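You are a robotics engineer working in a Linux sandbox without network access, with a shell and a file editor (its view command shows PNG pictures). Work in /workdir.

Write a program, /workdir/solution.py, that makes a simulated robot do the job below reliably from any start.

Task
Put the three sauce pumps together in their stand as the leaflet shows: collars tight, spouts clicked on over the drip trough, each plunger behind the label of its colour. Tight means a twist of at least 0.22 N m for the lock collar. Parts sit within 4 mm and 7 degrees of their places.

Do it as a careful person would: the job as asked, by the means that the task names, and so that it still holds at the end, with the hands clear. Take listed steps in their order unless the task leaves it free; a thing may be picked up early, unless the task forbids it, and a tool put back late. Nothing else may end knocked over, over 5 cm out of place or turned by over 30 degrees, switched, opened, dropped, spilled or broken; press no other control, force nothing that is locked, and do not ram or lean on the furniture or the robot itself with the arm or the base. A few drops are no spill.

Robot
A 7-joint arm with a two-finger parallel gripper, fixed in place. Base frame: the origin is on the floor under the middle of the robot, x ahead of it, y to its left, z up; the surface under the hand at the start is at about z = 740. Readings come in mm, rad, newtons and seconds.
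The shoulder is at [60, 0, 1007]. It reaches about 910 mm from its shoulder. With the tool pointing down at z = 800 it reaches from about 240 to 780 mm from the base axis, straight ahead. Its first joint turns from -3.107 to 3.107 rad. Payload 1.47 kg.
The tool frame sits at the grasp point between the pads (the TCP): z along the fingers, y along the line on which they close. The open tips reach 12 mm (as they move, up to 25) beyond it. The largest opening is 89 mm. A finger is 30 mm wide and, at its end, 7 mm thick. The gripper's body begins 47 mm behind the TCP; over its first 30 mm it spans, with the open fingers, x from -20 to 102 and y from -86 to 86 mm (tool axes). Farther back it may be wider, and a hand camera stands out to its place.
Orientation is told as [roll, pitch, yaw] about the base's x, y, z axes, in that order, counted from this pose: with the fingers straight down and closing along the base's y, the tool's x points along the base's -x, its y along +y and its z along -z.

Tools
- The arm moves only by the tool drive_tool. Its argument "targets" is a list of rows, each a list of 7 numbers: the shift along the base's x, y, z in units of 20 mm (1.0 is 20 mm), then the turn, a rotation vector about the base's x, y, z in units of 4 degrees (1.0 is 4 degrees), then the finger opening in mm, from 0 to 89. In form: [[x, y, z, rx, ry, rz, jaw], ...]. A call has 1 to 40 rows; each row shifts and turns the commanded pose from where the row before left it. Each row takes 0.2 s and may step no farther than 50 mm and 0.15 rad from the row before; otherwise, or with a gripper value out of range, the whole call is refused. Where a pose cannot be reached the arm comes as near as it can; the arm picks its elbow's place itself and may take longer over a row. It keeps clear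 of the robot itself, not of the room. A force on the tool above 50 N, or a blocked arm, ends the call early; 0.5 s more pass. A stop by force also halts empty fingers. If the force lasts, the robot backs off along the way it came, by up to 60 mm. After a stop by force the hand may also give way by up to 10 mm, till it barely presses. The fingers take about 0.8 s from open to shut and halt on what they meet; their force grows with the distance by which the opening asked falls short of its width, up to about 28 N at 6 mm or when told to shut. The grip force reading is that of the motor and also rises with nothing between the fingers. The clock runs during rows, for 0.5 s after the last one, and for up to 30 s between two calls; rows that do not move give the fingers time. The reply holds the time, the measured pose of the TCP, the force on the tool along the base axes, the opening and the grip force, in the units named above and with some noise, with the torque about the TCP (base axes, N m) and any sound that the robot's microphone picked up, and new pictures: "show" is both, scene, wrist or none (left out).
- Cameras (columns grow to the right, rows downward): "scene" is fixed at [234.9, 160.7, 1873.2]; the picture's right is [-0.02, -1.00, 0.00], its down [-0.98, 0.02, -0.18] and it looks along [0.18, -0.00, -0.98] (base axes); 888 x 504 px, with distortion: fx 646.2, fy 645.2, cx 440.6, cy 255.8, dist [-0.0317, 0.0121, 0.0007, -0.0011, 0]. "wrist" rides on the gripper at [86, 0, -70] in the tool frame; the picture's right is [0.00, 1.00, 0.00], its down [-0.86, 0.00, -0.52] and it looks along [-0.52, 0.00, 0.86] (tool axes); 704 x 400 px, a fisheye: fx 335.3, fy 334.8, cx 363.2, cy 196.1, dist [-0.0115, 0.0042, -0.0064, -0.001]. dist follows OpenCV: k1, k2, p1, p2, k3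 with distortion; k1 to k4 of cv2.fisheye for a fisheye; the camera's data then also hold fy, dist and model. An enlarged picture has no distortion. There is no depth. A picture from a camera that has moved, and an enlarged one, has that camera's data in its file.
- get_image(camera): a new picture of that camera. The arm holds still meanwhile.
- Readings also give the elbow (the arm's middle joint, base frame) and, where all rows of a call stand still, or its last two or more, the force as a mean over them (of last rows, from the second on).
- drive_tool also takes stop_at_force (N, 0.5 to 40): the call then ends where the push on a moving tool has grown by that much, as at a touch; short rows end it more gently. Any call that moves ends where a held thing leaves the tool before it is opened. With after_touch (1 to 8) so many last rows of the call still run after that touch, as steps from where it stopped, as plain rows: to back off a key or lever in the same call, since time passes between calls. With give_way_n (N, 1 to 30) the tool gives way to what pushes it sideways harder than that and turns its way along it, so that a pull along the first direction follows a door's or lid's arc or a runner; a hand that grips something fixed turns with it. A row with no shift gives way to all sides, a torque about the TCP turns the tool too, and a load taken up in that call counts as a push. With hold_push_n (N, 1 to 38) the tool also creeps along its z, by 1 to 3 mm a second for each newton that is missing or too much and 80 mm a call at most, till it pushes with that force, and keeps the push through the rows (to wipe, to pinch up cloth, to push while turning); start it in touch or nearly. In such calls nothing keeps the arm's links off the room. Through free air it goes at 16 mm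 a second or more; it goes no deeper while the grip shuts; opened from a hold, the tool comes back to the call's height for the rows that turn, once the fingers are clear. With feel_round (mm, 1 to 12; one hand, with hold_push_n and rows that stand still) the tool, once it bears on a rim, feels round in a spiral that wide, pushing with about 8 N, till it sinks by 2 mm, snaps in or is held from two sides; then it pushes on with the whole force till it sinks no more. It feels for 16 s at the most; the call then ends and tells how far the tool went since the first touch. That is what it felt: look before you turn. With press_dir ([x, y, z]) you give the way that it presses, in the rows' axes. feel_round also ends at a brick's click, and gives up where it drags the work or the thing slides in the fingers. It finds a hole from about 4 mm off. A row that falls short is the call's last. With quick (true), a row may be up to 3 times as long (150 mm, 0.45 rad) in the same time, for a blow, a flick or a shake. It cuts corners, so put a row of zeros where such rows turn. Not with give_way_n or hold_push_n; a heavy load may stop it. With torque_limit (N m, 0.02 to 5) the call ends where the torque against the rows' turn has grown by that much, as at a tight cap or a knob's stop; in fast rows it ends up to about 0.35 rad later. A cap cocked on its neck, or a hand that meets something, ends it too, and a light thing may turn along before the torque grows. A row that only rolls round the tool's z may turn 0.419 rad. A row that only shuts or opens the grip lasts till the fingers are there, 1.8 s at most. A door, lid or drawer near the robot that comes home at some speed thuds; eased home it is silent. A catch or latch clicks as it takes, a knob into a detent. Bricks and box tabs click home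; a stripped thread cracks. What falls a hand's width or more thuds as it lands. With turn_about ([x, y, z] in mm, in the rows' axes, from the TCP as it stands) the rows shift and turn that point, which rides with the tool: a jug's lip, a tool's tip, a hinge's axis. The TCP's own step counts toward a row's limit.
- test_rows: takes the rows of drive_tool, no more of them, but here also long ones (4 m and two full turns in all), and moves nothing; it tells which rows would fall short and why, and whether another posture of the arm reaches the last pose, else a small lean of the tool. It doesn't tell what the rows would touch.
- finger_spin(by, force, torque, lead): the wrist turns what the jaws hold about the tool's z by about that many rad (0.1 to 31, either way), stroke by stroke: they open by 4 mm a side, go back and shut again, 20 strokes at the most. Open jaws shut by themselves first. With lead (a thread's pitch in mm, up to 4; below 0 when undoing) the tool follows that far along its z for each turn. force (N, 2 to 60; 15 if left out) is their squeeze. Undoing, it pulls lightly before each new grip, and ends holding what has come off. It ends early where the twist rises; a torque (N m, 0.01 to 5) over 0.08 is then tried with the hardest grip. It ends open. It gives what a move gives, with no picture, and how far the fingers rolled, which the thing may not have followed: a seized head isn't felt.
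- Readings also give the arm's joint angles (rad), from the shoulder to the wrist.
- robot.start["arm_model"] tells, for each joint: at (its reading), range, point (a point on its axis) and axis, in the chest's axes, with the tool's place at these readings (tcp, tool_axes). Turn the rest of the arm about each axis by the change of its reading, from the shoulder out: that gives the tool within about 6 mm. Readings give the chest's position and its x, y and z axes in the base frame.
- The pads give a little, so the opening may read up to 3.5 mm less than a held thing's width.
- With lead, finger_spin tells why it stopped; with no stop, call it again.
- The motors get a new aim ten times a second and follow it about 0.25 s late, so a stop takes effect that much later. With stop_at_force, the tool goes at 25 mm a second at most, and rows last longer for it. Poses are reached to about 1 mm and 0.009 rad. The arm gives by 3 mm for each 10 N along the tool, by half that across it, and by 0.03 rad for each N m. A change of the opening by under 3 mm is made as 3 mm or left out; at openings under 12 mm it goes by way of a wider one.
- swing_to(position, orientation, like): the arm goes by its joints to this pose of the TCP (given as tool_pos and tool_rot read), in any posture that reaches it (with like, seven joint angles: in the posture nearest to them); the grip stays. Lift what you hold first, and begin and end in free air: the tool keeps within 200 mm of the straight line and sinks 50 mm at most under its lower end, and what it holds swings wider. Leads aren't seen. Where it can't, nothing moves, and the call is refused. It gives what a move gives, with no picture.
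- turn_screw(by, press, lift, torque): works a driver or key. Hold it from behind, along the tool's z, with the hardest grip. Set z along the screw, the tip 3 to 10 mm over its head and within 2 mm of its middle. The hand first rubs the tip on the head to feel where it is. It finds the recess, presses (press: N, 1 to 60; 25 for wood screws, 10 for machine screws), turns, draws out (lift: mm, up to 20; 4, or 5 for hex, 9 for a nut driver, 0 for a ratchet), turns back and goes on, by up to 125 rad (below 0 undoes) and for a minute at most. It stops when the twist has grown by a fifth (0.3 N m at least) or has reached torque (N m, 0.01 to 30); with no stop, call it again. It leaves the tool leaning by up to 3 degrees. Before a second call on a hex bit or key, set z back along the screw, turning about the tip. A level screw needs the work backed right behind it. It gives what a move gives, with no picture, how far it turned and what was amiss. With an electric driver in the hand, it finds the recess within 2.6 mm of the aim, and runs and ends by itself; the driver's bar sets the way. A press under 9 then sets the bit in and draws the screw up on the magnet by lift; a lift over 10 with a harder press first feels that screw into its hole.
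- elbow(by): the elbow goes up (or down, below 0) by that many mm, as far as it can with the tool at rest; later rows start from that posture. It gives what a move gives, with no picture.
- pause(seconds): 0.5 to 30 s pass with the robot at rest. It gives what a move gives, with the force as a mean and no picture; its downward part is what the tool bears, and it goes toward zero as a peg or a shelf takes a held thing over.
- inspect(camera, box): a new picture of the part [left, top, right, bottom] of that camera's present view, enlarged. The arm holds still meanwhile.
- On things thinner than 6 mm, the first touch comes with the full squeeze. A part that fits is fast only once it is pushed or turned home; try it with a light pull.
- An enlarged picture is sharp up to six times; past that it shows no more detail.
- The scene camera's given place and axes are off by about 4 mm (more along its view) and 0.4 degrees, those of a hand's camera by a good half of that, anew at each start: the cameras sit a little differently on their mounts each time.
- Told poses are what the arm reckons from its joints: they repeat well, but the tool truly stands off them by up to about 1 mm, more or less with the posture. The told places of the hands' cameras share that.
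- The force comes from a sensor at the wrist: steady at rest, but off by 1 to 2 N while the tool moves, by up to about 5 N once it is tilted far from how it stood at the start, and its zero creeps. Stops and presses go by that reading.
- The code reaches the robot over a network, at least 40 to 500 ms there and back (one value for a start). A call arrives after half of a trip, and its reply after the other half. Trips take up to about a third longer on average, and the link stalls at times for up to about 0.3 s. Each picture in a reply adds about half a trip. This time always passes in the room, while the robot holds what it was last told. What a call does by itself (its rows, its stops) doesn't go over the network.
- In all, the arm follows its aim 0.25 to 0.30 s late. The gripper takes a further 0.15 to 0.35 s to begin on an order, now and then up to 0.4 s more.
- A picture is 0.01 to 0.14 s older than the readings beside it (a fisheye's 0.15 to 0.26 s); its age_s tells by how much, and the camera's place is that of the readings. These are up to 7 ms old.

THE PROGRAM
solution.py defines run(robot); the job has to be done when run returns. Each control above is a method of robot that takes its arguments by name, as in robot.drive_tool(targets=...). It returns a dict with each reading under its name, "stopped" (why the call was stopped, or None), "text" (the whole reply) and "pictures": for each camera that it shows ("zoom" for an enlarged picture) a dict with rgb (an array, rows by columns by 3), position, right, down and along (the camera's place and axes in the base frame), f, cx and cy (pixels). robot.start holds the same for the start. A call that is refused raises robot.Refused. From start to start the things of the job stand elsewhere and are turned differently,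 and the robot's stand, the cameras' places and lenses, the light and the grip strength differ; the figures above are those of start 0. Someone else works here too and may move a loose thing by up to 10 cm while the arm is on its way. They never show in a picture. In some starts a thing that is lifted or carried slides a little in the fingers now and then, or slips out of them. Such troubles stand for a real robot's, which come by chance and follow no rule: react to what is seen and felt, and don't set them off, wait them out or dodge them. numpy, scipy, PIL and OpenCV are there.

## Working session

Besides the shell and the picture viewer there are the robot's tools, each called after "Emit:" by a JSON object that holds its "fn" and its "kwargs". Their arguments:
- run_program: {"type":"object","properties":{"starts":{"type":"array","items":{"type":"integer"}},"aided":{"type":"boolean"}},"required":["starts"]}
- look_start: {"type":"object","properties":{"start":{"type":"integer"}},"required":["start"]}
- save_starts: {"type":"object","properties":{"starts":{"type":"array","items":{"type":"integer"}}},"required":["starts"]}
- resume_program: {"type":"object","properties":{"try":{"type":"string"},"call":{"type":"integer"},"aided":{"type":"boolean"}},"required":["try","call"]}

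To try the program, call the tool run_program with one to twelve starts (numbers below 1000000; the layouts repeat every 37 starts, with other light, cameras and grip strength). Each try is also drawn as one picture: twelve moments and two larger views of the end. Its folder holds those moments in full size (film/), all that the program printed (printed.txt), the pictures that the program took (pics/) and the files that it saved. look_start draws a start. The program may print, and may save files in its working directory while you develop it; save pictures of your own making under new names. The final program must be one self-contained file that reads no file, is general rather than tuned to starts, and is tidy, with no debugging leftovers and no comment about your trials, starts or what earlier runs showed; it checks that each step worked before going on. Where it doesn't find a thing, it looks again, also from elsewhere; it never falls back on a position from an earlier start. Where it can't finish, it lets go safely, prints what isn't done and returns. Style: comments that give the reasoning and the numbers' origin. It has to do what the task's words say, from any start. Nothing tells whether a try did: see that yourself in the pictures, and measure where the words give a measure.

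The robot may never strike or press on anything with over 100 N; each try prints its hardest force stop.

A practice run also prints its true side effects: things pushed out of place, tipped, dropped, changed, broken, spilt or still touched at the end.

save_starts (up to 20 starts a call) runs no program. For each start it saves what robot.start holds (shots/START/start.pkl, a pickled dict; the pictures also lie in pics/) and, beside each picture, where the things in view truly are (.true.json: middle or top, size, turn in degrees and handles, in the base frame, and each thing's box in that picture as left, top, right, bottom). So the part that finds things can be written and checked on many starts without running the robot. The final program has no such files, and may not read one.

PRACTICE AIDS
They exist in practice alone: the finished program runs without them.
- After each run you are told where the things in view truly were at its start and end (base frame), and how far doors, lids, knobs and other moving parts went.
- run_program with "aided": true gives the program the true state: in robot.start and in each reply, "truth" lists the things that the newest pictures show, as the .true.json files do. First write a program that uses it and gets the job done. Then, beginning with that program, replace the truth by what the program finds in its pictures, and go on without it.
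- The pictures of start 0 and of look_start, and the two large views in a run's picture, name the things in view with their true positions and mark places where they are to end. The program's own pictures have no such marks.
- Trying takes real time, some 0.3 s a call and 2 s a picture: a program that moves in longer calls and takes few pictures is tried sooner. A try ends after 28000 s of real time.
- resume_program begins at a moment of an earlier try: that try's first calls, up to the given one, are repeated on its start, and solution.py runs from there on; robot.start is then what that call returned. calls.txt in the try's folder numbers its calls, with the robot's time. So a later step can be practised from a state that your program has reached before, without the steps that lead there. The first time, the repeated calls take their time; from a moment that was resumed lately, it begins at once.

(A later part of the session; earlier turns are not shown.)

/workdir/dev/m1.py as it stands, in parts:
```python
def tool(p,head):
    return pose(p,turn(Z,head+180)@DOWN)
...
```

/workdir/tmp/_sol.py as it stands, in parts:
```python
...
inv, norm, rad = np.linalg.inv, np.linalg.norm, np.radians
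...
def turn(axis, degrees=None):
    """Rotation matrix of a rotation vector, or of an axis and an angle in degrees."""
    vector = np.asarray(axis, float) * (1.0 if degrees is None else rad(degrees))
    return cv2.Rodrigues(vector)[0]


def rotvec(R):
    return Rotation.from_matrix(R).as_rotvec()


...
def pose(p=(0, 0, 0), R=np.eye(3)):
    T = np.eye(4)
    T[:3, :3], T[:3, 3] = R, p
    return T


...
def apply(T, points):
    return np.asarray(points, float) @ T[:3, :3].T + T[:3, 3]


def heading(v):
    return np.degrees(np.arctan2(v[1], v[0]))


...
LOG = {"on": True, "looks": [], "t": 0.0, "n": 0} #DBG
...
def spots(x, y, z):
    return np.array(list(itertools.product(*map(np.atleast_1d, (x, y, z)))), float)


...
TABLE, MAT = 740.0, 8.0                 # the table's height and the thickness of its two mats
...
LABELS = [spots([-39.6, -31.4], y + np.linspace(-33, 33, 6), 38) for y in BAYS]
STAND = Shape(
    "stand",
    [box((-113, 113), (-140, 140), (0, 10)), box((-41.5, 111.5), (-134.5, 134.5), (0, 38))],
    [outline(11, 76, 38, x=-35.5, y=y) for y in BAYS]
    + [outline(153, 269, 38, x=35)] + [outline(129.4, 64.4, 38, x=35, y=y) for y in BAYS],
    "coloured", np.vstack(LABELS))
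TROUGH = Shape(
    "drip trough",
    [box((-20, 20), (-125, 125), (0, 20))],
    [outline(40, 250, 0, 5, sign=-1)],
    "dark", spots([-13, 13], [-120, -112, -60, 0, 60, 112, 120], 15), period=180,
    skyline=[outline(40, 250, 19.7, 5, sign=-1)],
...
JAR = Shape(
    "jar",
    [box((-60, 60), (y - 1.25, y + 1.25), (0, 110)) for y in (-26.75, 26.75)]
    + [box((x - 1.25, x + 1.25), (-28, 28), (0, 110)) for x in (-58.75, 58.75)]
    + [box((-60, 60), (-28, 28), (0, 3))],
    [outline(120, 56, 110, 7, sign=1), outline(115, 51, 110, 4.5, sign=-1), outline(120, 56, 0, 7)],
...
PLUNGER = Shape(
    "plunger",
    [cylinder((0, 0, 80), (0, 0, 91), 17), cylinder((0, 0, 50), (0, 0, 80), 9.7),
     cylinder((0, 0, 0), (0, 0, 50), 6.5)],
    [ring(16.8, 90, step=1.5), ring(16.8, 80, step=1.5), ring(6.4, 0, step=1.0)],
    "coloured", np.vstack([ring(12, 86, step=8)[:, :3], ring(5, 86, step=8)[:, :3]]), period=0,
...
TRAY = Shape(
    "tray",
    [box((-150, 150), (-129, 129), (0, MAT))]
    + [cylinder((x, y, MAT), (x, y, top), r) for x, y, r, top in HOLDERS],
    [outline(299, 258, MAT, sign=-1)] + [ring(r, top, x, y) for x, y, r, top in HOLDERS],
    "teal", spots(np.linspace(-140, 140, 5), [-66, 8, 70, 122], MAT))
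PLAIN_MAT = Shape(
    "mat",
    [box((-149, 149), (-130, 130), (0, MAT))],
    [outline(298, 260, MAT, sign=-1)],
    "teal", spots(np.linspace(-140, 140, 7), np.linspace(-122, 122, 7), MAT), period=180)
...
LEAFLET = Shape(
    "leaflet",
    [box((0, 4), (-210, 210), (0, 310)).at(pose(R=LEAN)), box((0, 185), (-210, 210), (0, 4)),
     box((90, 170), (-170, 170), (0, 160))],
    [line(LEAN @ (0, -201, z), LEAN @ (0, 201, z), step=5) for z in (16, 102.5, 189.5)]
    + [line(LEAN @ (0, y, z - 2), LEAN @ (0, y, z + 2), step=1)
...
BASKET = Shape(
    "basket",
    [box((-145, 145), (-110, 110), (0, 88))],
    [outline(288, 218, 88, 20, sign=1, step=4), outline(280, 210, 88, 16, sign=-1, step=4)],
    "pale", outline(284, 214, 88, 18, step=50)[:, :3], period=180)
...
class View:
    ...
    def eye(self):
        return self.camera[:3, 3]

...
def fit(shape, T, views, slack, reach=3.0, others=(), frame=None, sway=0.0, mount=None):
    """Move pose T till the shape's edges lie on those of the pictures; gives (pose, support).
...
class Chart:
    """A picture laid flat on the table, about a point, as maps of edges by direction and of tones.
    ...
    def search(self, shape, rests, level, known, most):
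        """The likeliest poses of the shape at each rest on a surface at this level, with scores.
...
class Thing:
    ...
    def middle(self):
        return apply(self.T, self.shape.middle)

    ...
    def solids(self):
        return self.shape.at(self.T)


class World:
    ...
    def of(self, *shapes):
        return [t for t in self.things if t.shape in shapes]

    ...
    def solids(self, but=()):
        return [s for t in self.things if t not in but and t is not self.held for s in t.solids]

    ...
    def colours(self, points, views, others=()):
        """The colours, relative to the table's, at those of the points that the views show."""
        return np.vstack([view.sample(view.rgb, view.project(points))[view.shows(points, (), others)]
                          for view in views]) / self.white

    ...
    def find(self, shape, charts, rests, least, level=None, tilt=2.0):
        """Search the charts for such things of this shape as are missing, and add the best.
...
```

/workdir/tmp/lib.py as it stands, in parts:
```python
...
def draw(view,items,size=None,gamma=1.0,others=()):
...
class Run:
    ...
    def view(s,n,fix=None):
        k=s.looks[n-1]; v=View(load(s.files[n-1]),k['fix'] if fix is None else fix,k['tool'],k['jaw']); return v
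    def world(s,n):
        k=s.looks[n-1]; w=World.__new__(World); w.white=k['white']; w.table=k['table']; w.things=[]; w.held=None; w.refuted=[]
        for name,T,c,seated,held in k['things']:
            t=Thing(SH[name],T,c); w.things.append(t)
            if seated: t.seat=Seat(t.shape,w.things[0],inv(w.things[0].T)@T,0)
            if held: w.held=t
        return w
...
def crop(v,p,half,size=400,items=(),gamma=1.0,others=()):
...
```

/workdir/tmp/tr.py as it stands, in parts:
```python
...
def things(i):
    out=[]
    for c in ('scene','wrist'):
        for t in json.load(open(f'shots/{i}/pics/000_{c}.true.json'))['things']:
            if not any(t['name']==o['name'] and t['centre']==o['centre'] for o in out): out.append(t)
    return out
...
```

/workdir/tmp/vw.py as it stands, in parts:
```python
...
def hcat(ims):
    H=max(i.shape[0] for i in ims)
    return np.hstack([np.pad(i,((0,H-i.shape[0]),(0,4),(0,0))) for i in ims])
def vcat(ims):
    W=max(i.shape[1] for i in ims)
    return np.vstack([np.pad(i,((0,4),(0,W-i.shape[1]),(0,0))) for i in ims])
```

View /workdir/tmp/m1.png

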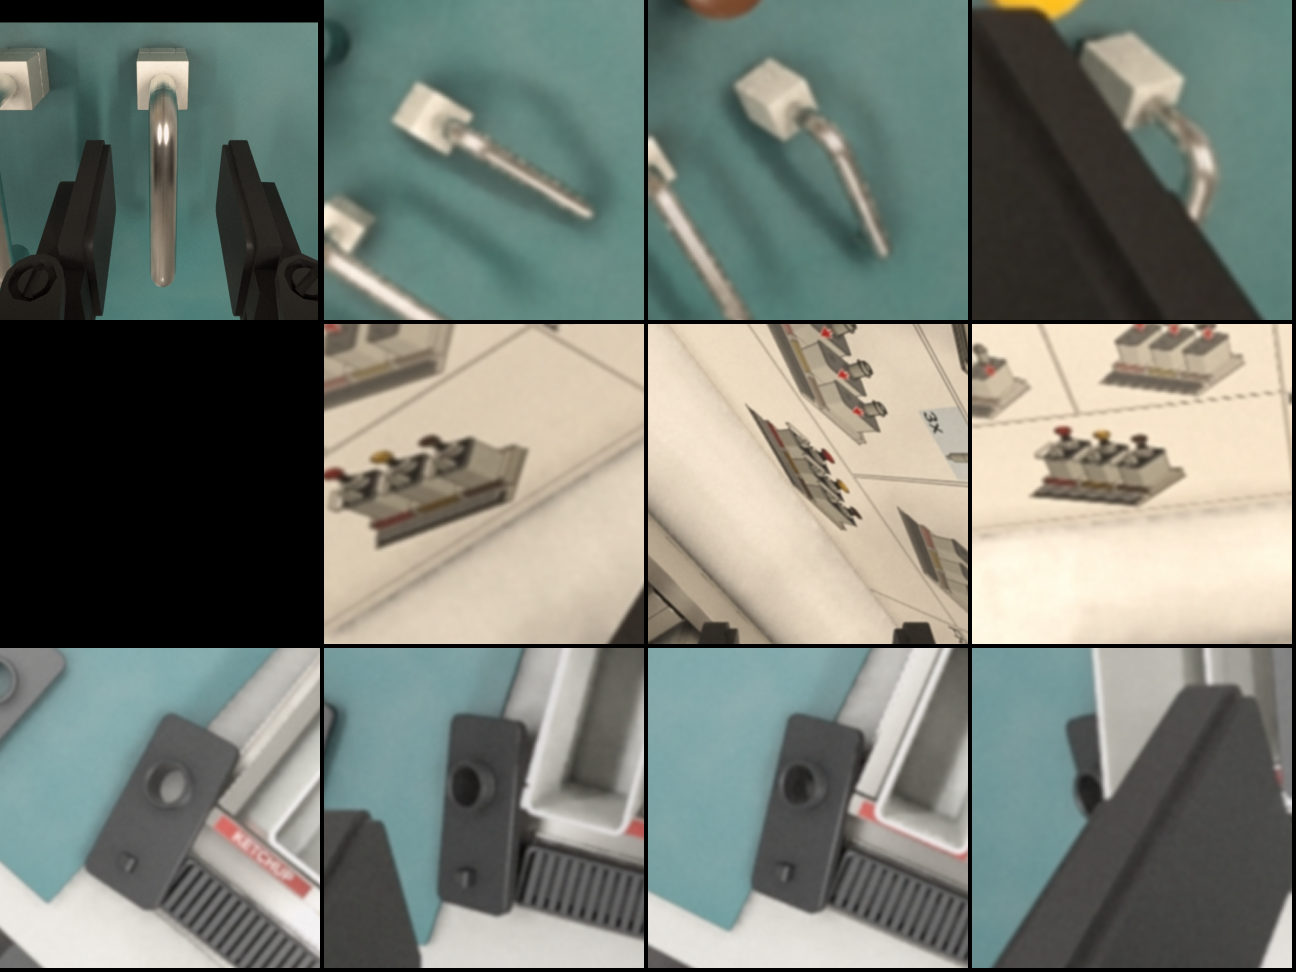

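```bash
cd /workdir; cat > tmp/a2.py <<'E'
from lib import *
S.LOG['on']=False
for st in (37,83,56,59,41,40):
    r=Run(f'013_start{st}'); n=next(i for i,k in enumerate(r.looks) if np.abs(k['fix']-np.eye(4)).max()>0)  # looks before the fix
    w=r.world(n+1); fix=r.looks[n]['fix']; near=[r.view(i,fix) for i in range(n-2,n+1)]; far=[r.view(i,fix) for i in range(1,n-2)]
    stand=w.of(STAND)[0]; print(st,n,'white',w.white)
    for P in LABELS:
        c=w.colours(apply(stand.T,P),near); m=np.median(c,0); c2=w.colours(apply(stand.T,spots([-39,-37,-34,-32],P[:,1].mean()+np.linspace(-35,35,15),38)),near); sat=c2[np.argsort(c2[:,2]/c2[:,0])[:len(c2)//3]]; m2=np.median(sat,0)
        print('   label',m,m[1:]/m[0],'|',m2,m2[1:]/m2[0],'hue',round((m2[1]-m2[2])/(m2[0]-m2[2]),2))
    for t in w.of(PLUNGER):
        c=w.colours(apply(t.T,PLUNGER.paint),far,w.solids([t])); m=np.median(c,0); print('   knob',t.colour,m,m[1:]/m[0],'hue',round((m[1]-m[2])/(m[0]-m[2]),2))
r=Run('013_start40'); fix=r.looks[8]['fix']
cv2.imwrite('tmp/m1.png',vcat([hcat([draw(r.view(n,fix),[],640) for n in (1,2)]),hcat([draw(r.view(n,fix),[],640) for n in (3,4)])]))
E
python3 tmp/a2.py
```

```text
37 10 white [207.84 204.46 196.83]
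   label [0.9  0.45 0.44] [0.5  0.49] | [0.92 0.34 0.32] [0.36 0.35] hue 0.03
   label [1.01 0.9  0.41] [0.89 0.41] | [1.   0.84 0.26] [0.84 0.26] hue 0.79
   label [0.61 0.53 0.49] [0.86 0.8 ] | [0.47 0.35 0.29] [0.73 0.62] hue 0.31
   knob brown [0.59 0.45 0.37] [0.77 0.63] hue 0.36
   knob brown [0.99 0.39 0.37] [0.4  0.37] hue 0.04
   knob yellow [1.05 0.97 0.46] [0.93 0.44] hue 0.87
83 10 white [223.13 208.21 186.77]
   label [0.91 0.46 0.45] [0.51 0.49] | [0.93 0.36 0.34] [0.38 0.36] hue 0.03
   label [1.06 0.97 0.51] [0.92 0.49] | [1.06 0.89 0.27] [0.84 0.25] hue 0.79
   label [0.55 0.43 0.38] [0.79 0.68] | [0.5  0.36 0.28] [0.71 0.56] hue 0.33
   knob brown [0.97 0.42 0.4 ] [0.43 0.42] hue 0.03
   knob yellow [1.08 0.95 0.4 ] [0.87 0.37] hue 0.8
   knob brown [0.59 0.44 0.38] [0.76 0.64] hue 0.32
56 7 white [229.96 222.61 209.38]
   label [0.89 0.46 0.45] [0.52 0.51] | [0.9  0.34 0.32] [0.38 0.36] hue 0.03
   label [1.   0.88 0.43] [0.88 0.43] | [1.01 0.85 0.27] [0.84 0.26] hue 0.79
   label [0.51 0.39 0.34] [0.77 0.68] | [0.46 0.33 0.26] [0.71 0.57] hue 0.32
   knob red [0.98 0.37 0.35] [0.38 0.35] hue 0.04
   knob yellow [1.1  0.97 0.4 ] [0.88 0.36] hue 0.81
   knob brown [0.62 0.46 0.4 ] [0.75 0.64] hue 0.31
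59 7 white [210.94 215.24 205.38]
   label [0.91 0.43 0.42] [0.47 0.46] | [0.88 0.34 0.33] [0.38 0.37] hue 0.02
   label [1.04 0.94 0.41] [0.9 0.4] | [1.01 0.85 0.26] [0.84 0.26] hue 0.78
   label [0.53 0.42 0.37] [0.78 0.69] | [0.45 0.32 0.26] [0.71 0.57] hue 0.32
   knob red [1.   0.39 0.37] [0.39 0.37] hue 0.04
   knob yellow [1.11 0.98 0.41] [0.89 0.37] hue 0.82
   knob brown [0.61 0.46 0.38] [0.75 0.62] hue 0.33
41 10 white [232.63 226.57 212.39]
   label [0.94 0.45 0.43] [0.47 0.46] | [1.01 0.36 0.34] [0.35 0.34] hue 0.03
   label [1.   0.95 0.52] [0.95 0.52] | [1.09 1.01 0.4 ] [0.92 0.37] hue 0.88
   label [0.57 0.44 0.37] [0.77 0.65] | [0.57 0.4  0.31] [0.7  0.56] hue 0.33
   knob red [1.   0.38 0.36] [0.37 0.36] hue 0.02
   knob yellow [1.09 0.99 0.39] [0.9  0.36] hue 0.85
   knob brown [0.58 0.43 0.36] [0.73 0.61] hue 0.31
40 7 white [216.57 219.1  207.78]
   label [0.9  0.5  0.49] [0.55 0.54] | [0.89 0.35 0.33] [0.39 0.38] hue 0.02
   label [1.   0.86 0.43] [0.86 0.43] | [0.96 0.8  0.25] [0.83 0.26] hue 0.77
   label [0.54 0.45 0.42] [0.83 0.79] | [0.45 0.33 0.28] [0.73 0.62] hue 0.29
   knob yellow [1.08 0.97 0.41] [0.9  0.38] hue 0.84
   knob brown [0.6  0.45 0.37] [0.75 0.63] hue 0.34
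   knob red [0.84 0.29 0.28] [0.35 0.33] hue 0.03
```

View /workdir/tmp/m1.png

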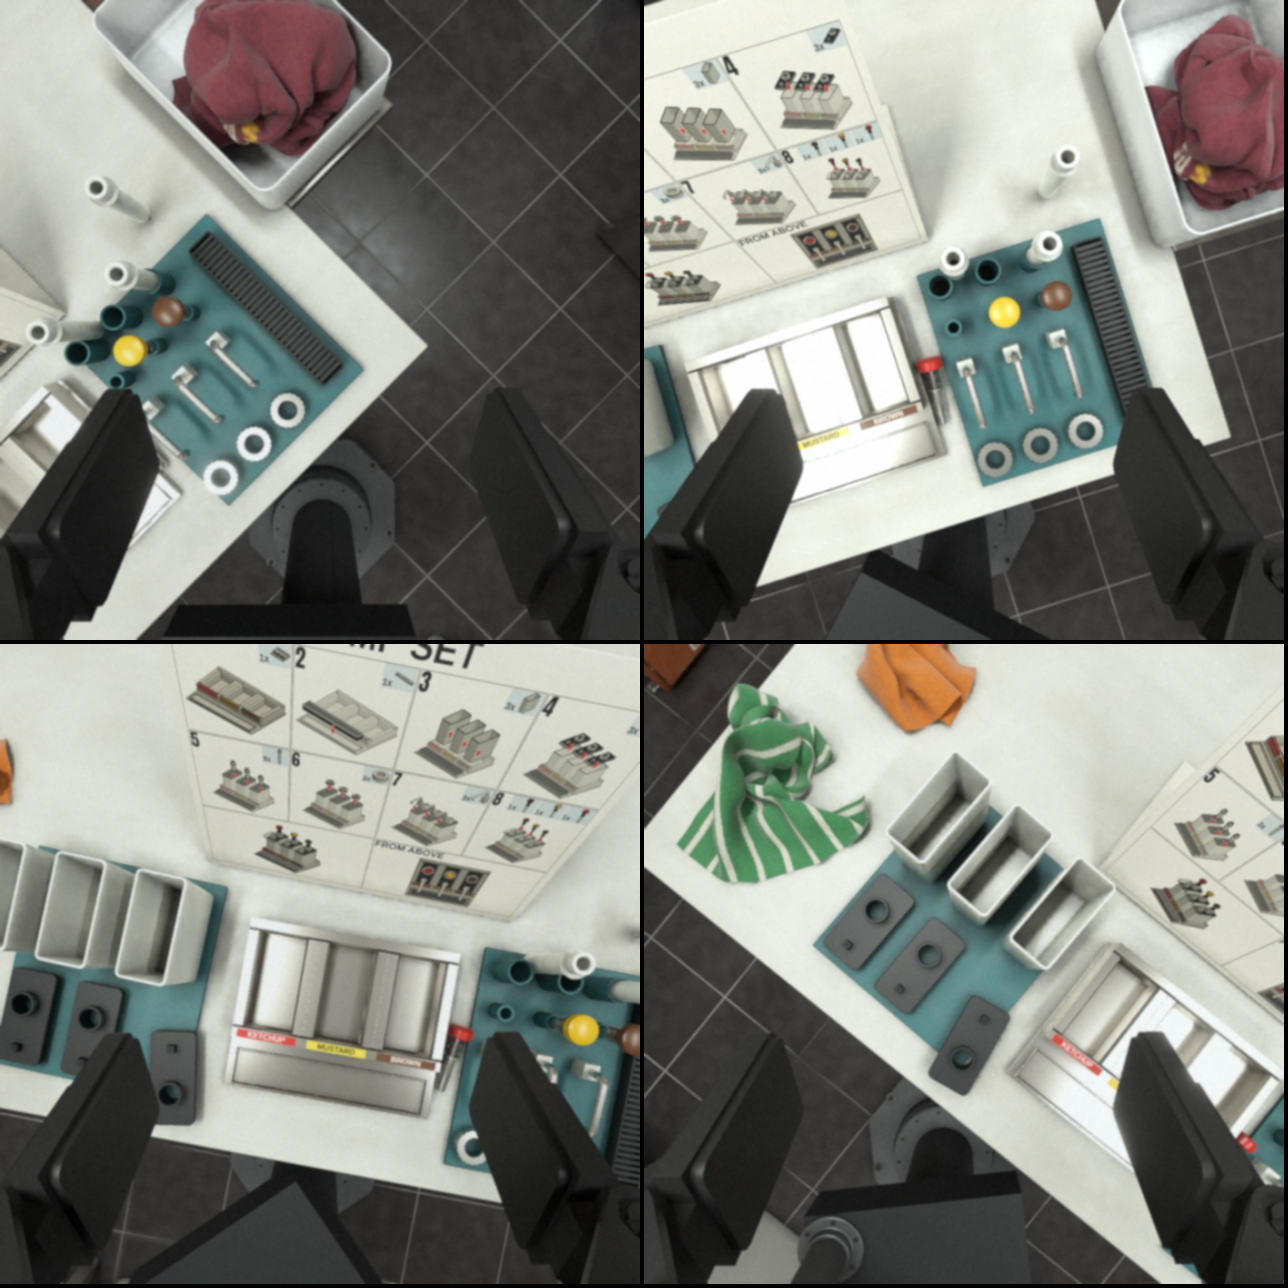

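```bash
cd /workdir; cat > tmp/a3.py <<'E'
from lib import *
S.LOG['on']=2; S.LOG['all']=True
r=Run('013_start40'); n=7; fix=r.looks[n]['fix']; w=r.world(n+1); w.things=w.of(STAND,LEAFLET,TRAY,BASKET)
far=[r.view(i,fix) for i in range(1,n-2)]; ch=[Chart(v,w.white,v.eye,440) for v in far]
for c in ch:
    print([(round(float(s),2),apply(T,JAR.middle).round().tolist()) for s,T in c.search(JAR,JAR.rests[:1],744,[],6)])
w.find(JAR,ch,JAR.rests[:1],.5); w.find(PLAIN_MAT,ch,PLAIN_MAT.rests,.35)
S.LOG['on']=False
for st in (37,83,56,59,41,40):
    r=Run(f'013_start{st}'); n=next(i for i,k in enumerate(r.looks) if np.abs(k['fix']-np.eye(4)).max()>0)
    w=r.world(n+1); T0=w.of(STAND)[0].T; T0=pose((*T0[:2,3],TABLE),turn(Z,heading(T0[:3,0])))
    loads=[k+1 for k,l in enumerate(r.looks) if any(t[4] and t[0] in('collar','barrel','lid','jar') for t in l['things'])][:9]
    for name,extra,mount in (('3',[],[2.5,2.5,4,.3,.3,.3]),('3+far',range(1,n-2),[2.5,2.5,4,.3,.3,.3]),('3+close',[n+3],[2.5,2.5,4,.3,.3,.3])):
        near=[r.view(i,pose()) for i in [*range(n-2,n+1),*extra]]
        T,sup=fit(STAND,T0,near,[4,4,.5,.2,.2,2],mount=mount,others=[s for t in r.world(n+3).things if t.shape is TROUGH for s in t.solids]); fix=inv(near[0].told)@near[0].camera
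        ds=[]
        for k in loads:
            v=r.view(k,fix); h=r.world(k).held; frame=v.tool@pose(15*Z); U,s=fit(h.shape,h.T,[v],[2,3,2,1,1,.5],3,frame=frame); ds.append((inv(frame)@U@inv(h.T)@frame)[:3,3])
        print(st,name,T[:3,3],round(sup,2),fix[:3,3],np.degrees(rotvec(fix[:3,:3])),'load',np.median(ds,0))
E
python3 tmp/a3.py 2>&1 | cut -c1-260
```

```text
[(0.54, [764.0, -210.0, 799.0]), (0.49, [775.0, -177.0, 799.0]), (0.49, [727.0, -175.0, 799.0]), (0.47, [618.0, -166.0, 799.0]), (0.47, [762.0, -164.0, 799.0]), (0.45, [570.0, 24.0, 799.0])]
[(0.51, [443.0, 316.0, 799.0]), (0.49, [730.0, -9.0, 799.0]), (0.48, [752.0, 11.0, 799.0]), (0.48, [768.0, 29.0, 799.0]), (0.46, [706.0, -31.0, 799.0]), (0.46, [613.0, -82.0, 799.0])]
[(0.83, [166.0, 643.0, 799.0]), (0.71, [228.0, 577.0, 799.0]), (0.59, [358.0, 395.0, 799.0]), (0.57, [299.0, 455.0, 799.0]), (0.52, [427.0, 331.0, 799.0]), (0.52, [128.0, 685.0, 799.0])]
[(0.89, [229.0, 579.0, 799.0]), (0.76, [169.0, 643.0, 799.0]), (0.63, [107.0, 707.0, 799.0]), (0.51, [309.0, 438.0, 799.0]), (0.5, [242.0, 592.0, 799.0]), (0.49, [297.0, 449.0, 799.0])]
[0 p0]    lead jar [228.5, 578.3, 799.0] 1.0 43.62 0.56
[0 p0] found jar [228.5, 578.3, 799.0] 1.0 0.56
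[0 p0]    lead jar [166.2, 643.9, 799.2] 1.0 43.35 0.51
[0 p0] found jar [166.2, 643.9, 799.2] 1.0 0.51
[0 p0]    lead jar [106.0, 707.1, 799.4] 1.0 43.23 0.49
[0 p0]    lead jar [241.2, 590.3, 798.6] 1.0 43.21 0.4
[0 p0]    lead jar [707.6, -32.2, 799.0] 1.0 44.74 0.37
[0 p0]    lead jar [219.5, 587.5, 799.2] 1.0 43.55 0.34
[0 p0]    lead jar [186.3, 608.7, 799.2] 1.0 43.81 0.33
[0 p0]    lead jar [195.7, 618.6, 799.0] 1.0 42.74 0.33
[0 p0]    lead jar [730.8, -10.2, 799.0] 1.0 135.02 0.32
[0 p0]    lead jar [126.7, 684.2, 799.1] 1.0 44.29 0.3
[0 p0]    lead jar [254.6, 603.4, 798.8] 1.0 43.88 0.27
[0 p0]    lead jar [254.0, 553.9, 798.8] 1.0 44.69 0.26
[0 p0]    lead mat [115.8, 588.5, 744.7] 1.0 43.51 0.23
[0 p0]    lead mat [116.0, 588.5, 744.7] 1.0 43.5 0.23
[0 p0]    lead mat [92.5, 593.3, 744.0] 1.0 139.03 0.06
37 3 [494.81 138.94 740.04] 0.76 [-0.46  0.37  4.15] [ 0.09 -0.01 -0.  ] load [0.01 1.2  1.26]
37 3+far [494.86 138.93 740.17] 0.74 [-1.7  -0.62  3.59] [-0.11  0.15  0.25] load [1.19 0.12 0.74]
37 3+close [494.82 138.95 740.04] 0.77 [-0.24  0.41  4.17] [ 0.1  -0.07  0.04] load [-0.02  1.29  1.25]
83 3 [440.52 -26.8  740.04] 0.76 [-1.64  0.37  3.46] [ 0.08 -0.11  0.  ] load [-0.71  1.86  0.8 ]
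83 3+far [440.52 -26.84 739.92] 0.77 [-2.29  0.14  3.34] [ 0.04  0.03 -0.09] load [-0.51  1.54  0.78]
83 3+close [440.47 -26.76 740.14] 0.76 [-2.01  0.3   3.48] [ 0.07 -0.14  0.35] load [-0.7   1.26  0.82]
56 3 [341.53 355.   740.04] 0.77 [ 2.34 -0.99  0.99] [ 0.13 -0.15 -0.13] load [0.08 2.26 0.31]
56 3+far [341.66 355.14 740.14] 0.76 [ 0.41 -1.85  0.44] [-0.05  0.1   0.15] load [0.43 0.71 0.04]
56 3+close [341.59 355.05 740.18] 0.76 [ 0.47 -1.47  1.09] [ 0.06  0.24 -0.36] load [0.15 1.32 0.59]
59 3 [331.77 361.76 740.07] 0.81 [1.71 1.69 7.35] [ 0.15 -0.27 -0.19] load [ 0.49 -0.73  1.77]
59 3+far [331.74 361.74 740.16] 0.8 [0.89 0.24 6.84] [-0.13 -0.13 -0.17] load [ 1.53 -1.31  1.67]
59 3+close [331.87 361.78 740.16] 0.8 [-0.06  1.    7.16] [ 0.02  0.04 -0.14] load [ 0.83 -1.96  2.11]
41 3 [452.03 399.9  739.93] 0.8 [-0.26  3.11 -0.25] [ 0.02 -0.26 -0.14] load [1.27 0.64 1.02]
41 3+far [451.86 400.1  739.42] 0.79 [-0.33  2.33 -0.25] [-0.05 -0.25 -0.16] load [1.21 0.61 1.37]
41 3+close [452.04 399.92 739.92] 0.81 [ 0.36  3.65 -0.18] [ 0.11 -0.42  0.05] load [0.93 0.83 0.92]
40 3 [336.37 367.38 740.04] 0.73 [ 1.8  -0.08  3.73] [-0.15  0.16  0.06] load [ 0.17  0.5  -0.66]
40 3+far [336.41 367.52 740.4 ] 0.72 [ 1.96 -0.17  3.25] [-0.21  0.12  0.11] load [ 0.36  0.57 -0.99]
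40 3+close [336.35 367.35 740.04] 0.73 [ 1.07 -0.25  3.8 ] [-0.18  0.28  0.12] load [ 0.24 -0.05 -0.55]
```

```bash
cd /workdir; cat > tmp/a4.py <<'E'
from lib import *
S.LOG['on']=False
r=Run('013_start40'); fix=r.looks[7]['fix']; w=r.world(8); v=r.view(4,fix)
T=pose((106,707,748),turn(Z,43.3)); T,s=fit(JAR,T,[v],[4,4,.5,.3,.3,3]); print(s)
r2=Run('013_start83'); w2=r2.world(17); j=min(w2.of(JAR),key=lambda t:norm(t.middle[:2]-(528,182))); w3=r2.world(16); j=min(w3.of(JAR),key=lambda t:norm(t.middle[:2]-(528,182)))
ims=[crop(v,(130,680,830),120,420),crop(v,(130,680,830),120,420,[(JAR,T)]),crop(r2.view(15),j.middle,120,420,[(JAR,j.T)])]
T2,s=fit(JAR,j.T,[r2.view(16)],[2,2,.5,.3,.3,1]); print(s)
w4=r2.world(29); v4=r2.view(29); jj=min(w4.of(JAR),key=lambda t:norm(t.middle[:2]-(474,-114)))
ims2=[draw(r2.view(16),[(JAR,T2)],420),draw(v4,[(JAR,jj.T)],420,others=w4.solids([jj])+w4.held.solids),draw(r2.view(21),[(STAND,w4.of(STAND)[0].T)],420,others=r2.world(21).solids([r2.world(21).things[0]])[7:]+r2.world(21).held.solids)]
cv2.imwrite('tmp/m1.png',vcat([hcat(ims),hcat(ims2)]))
E
python3 tmp/a4.py
```

```text
0.5609941890198848
0.704583670833732
```

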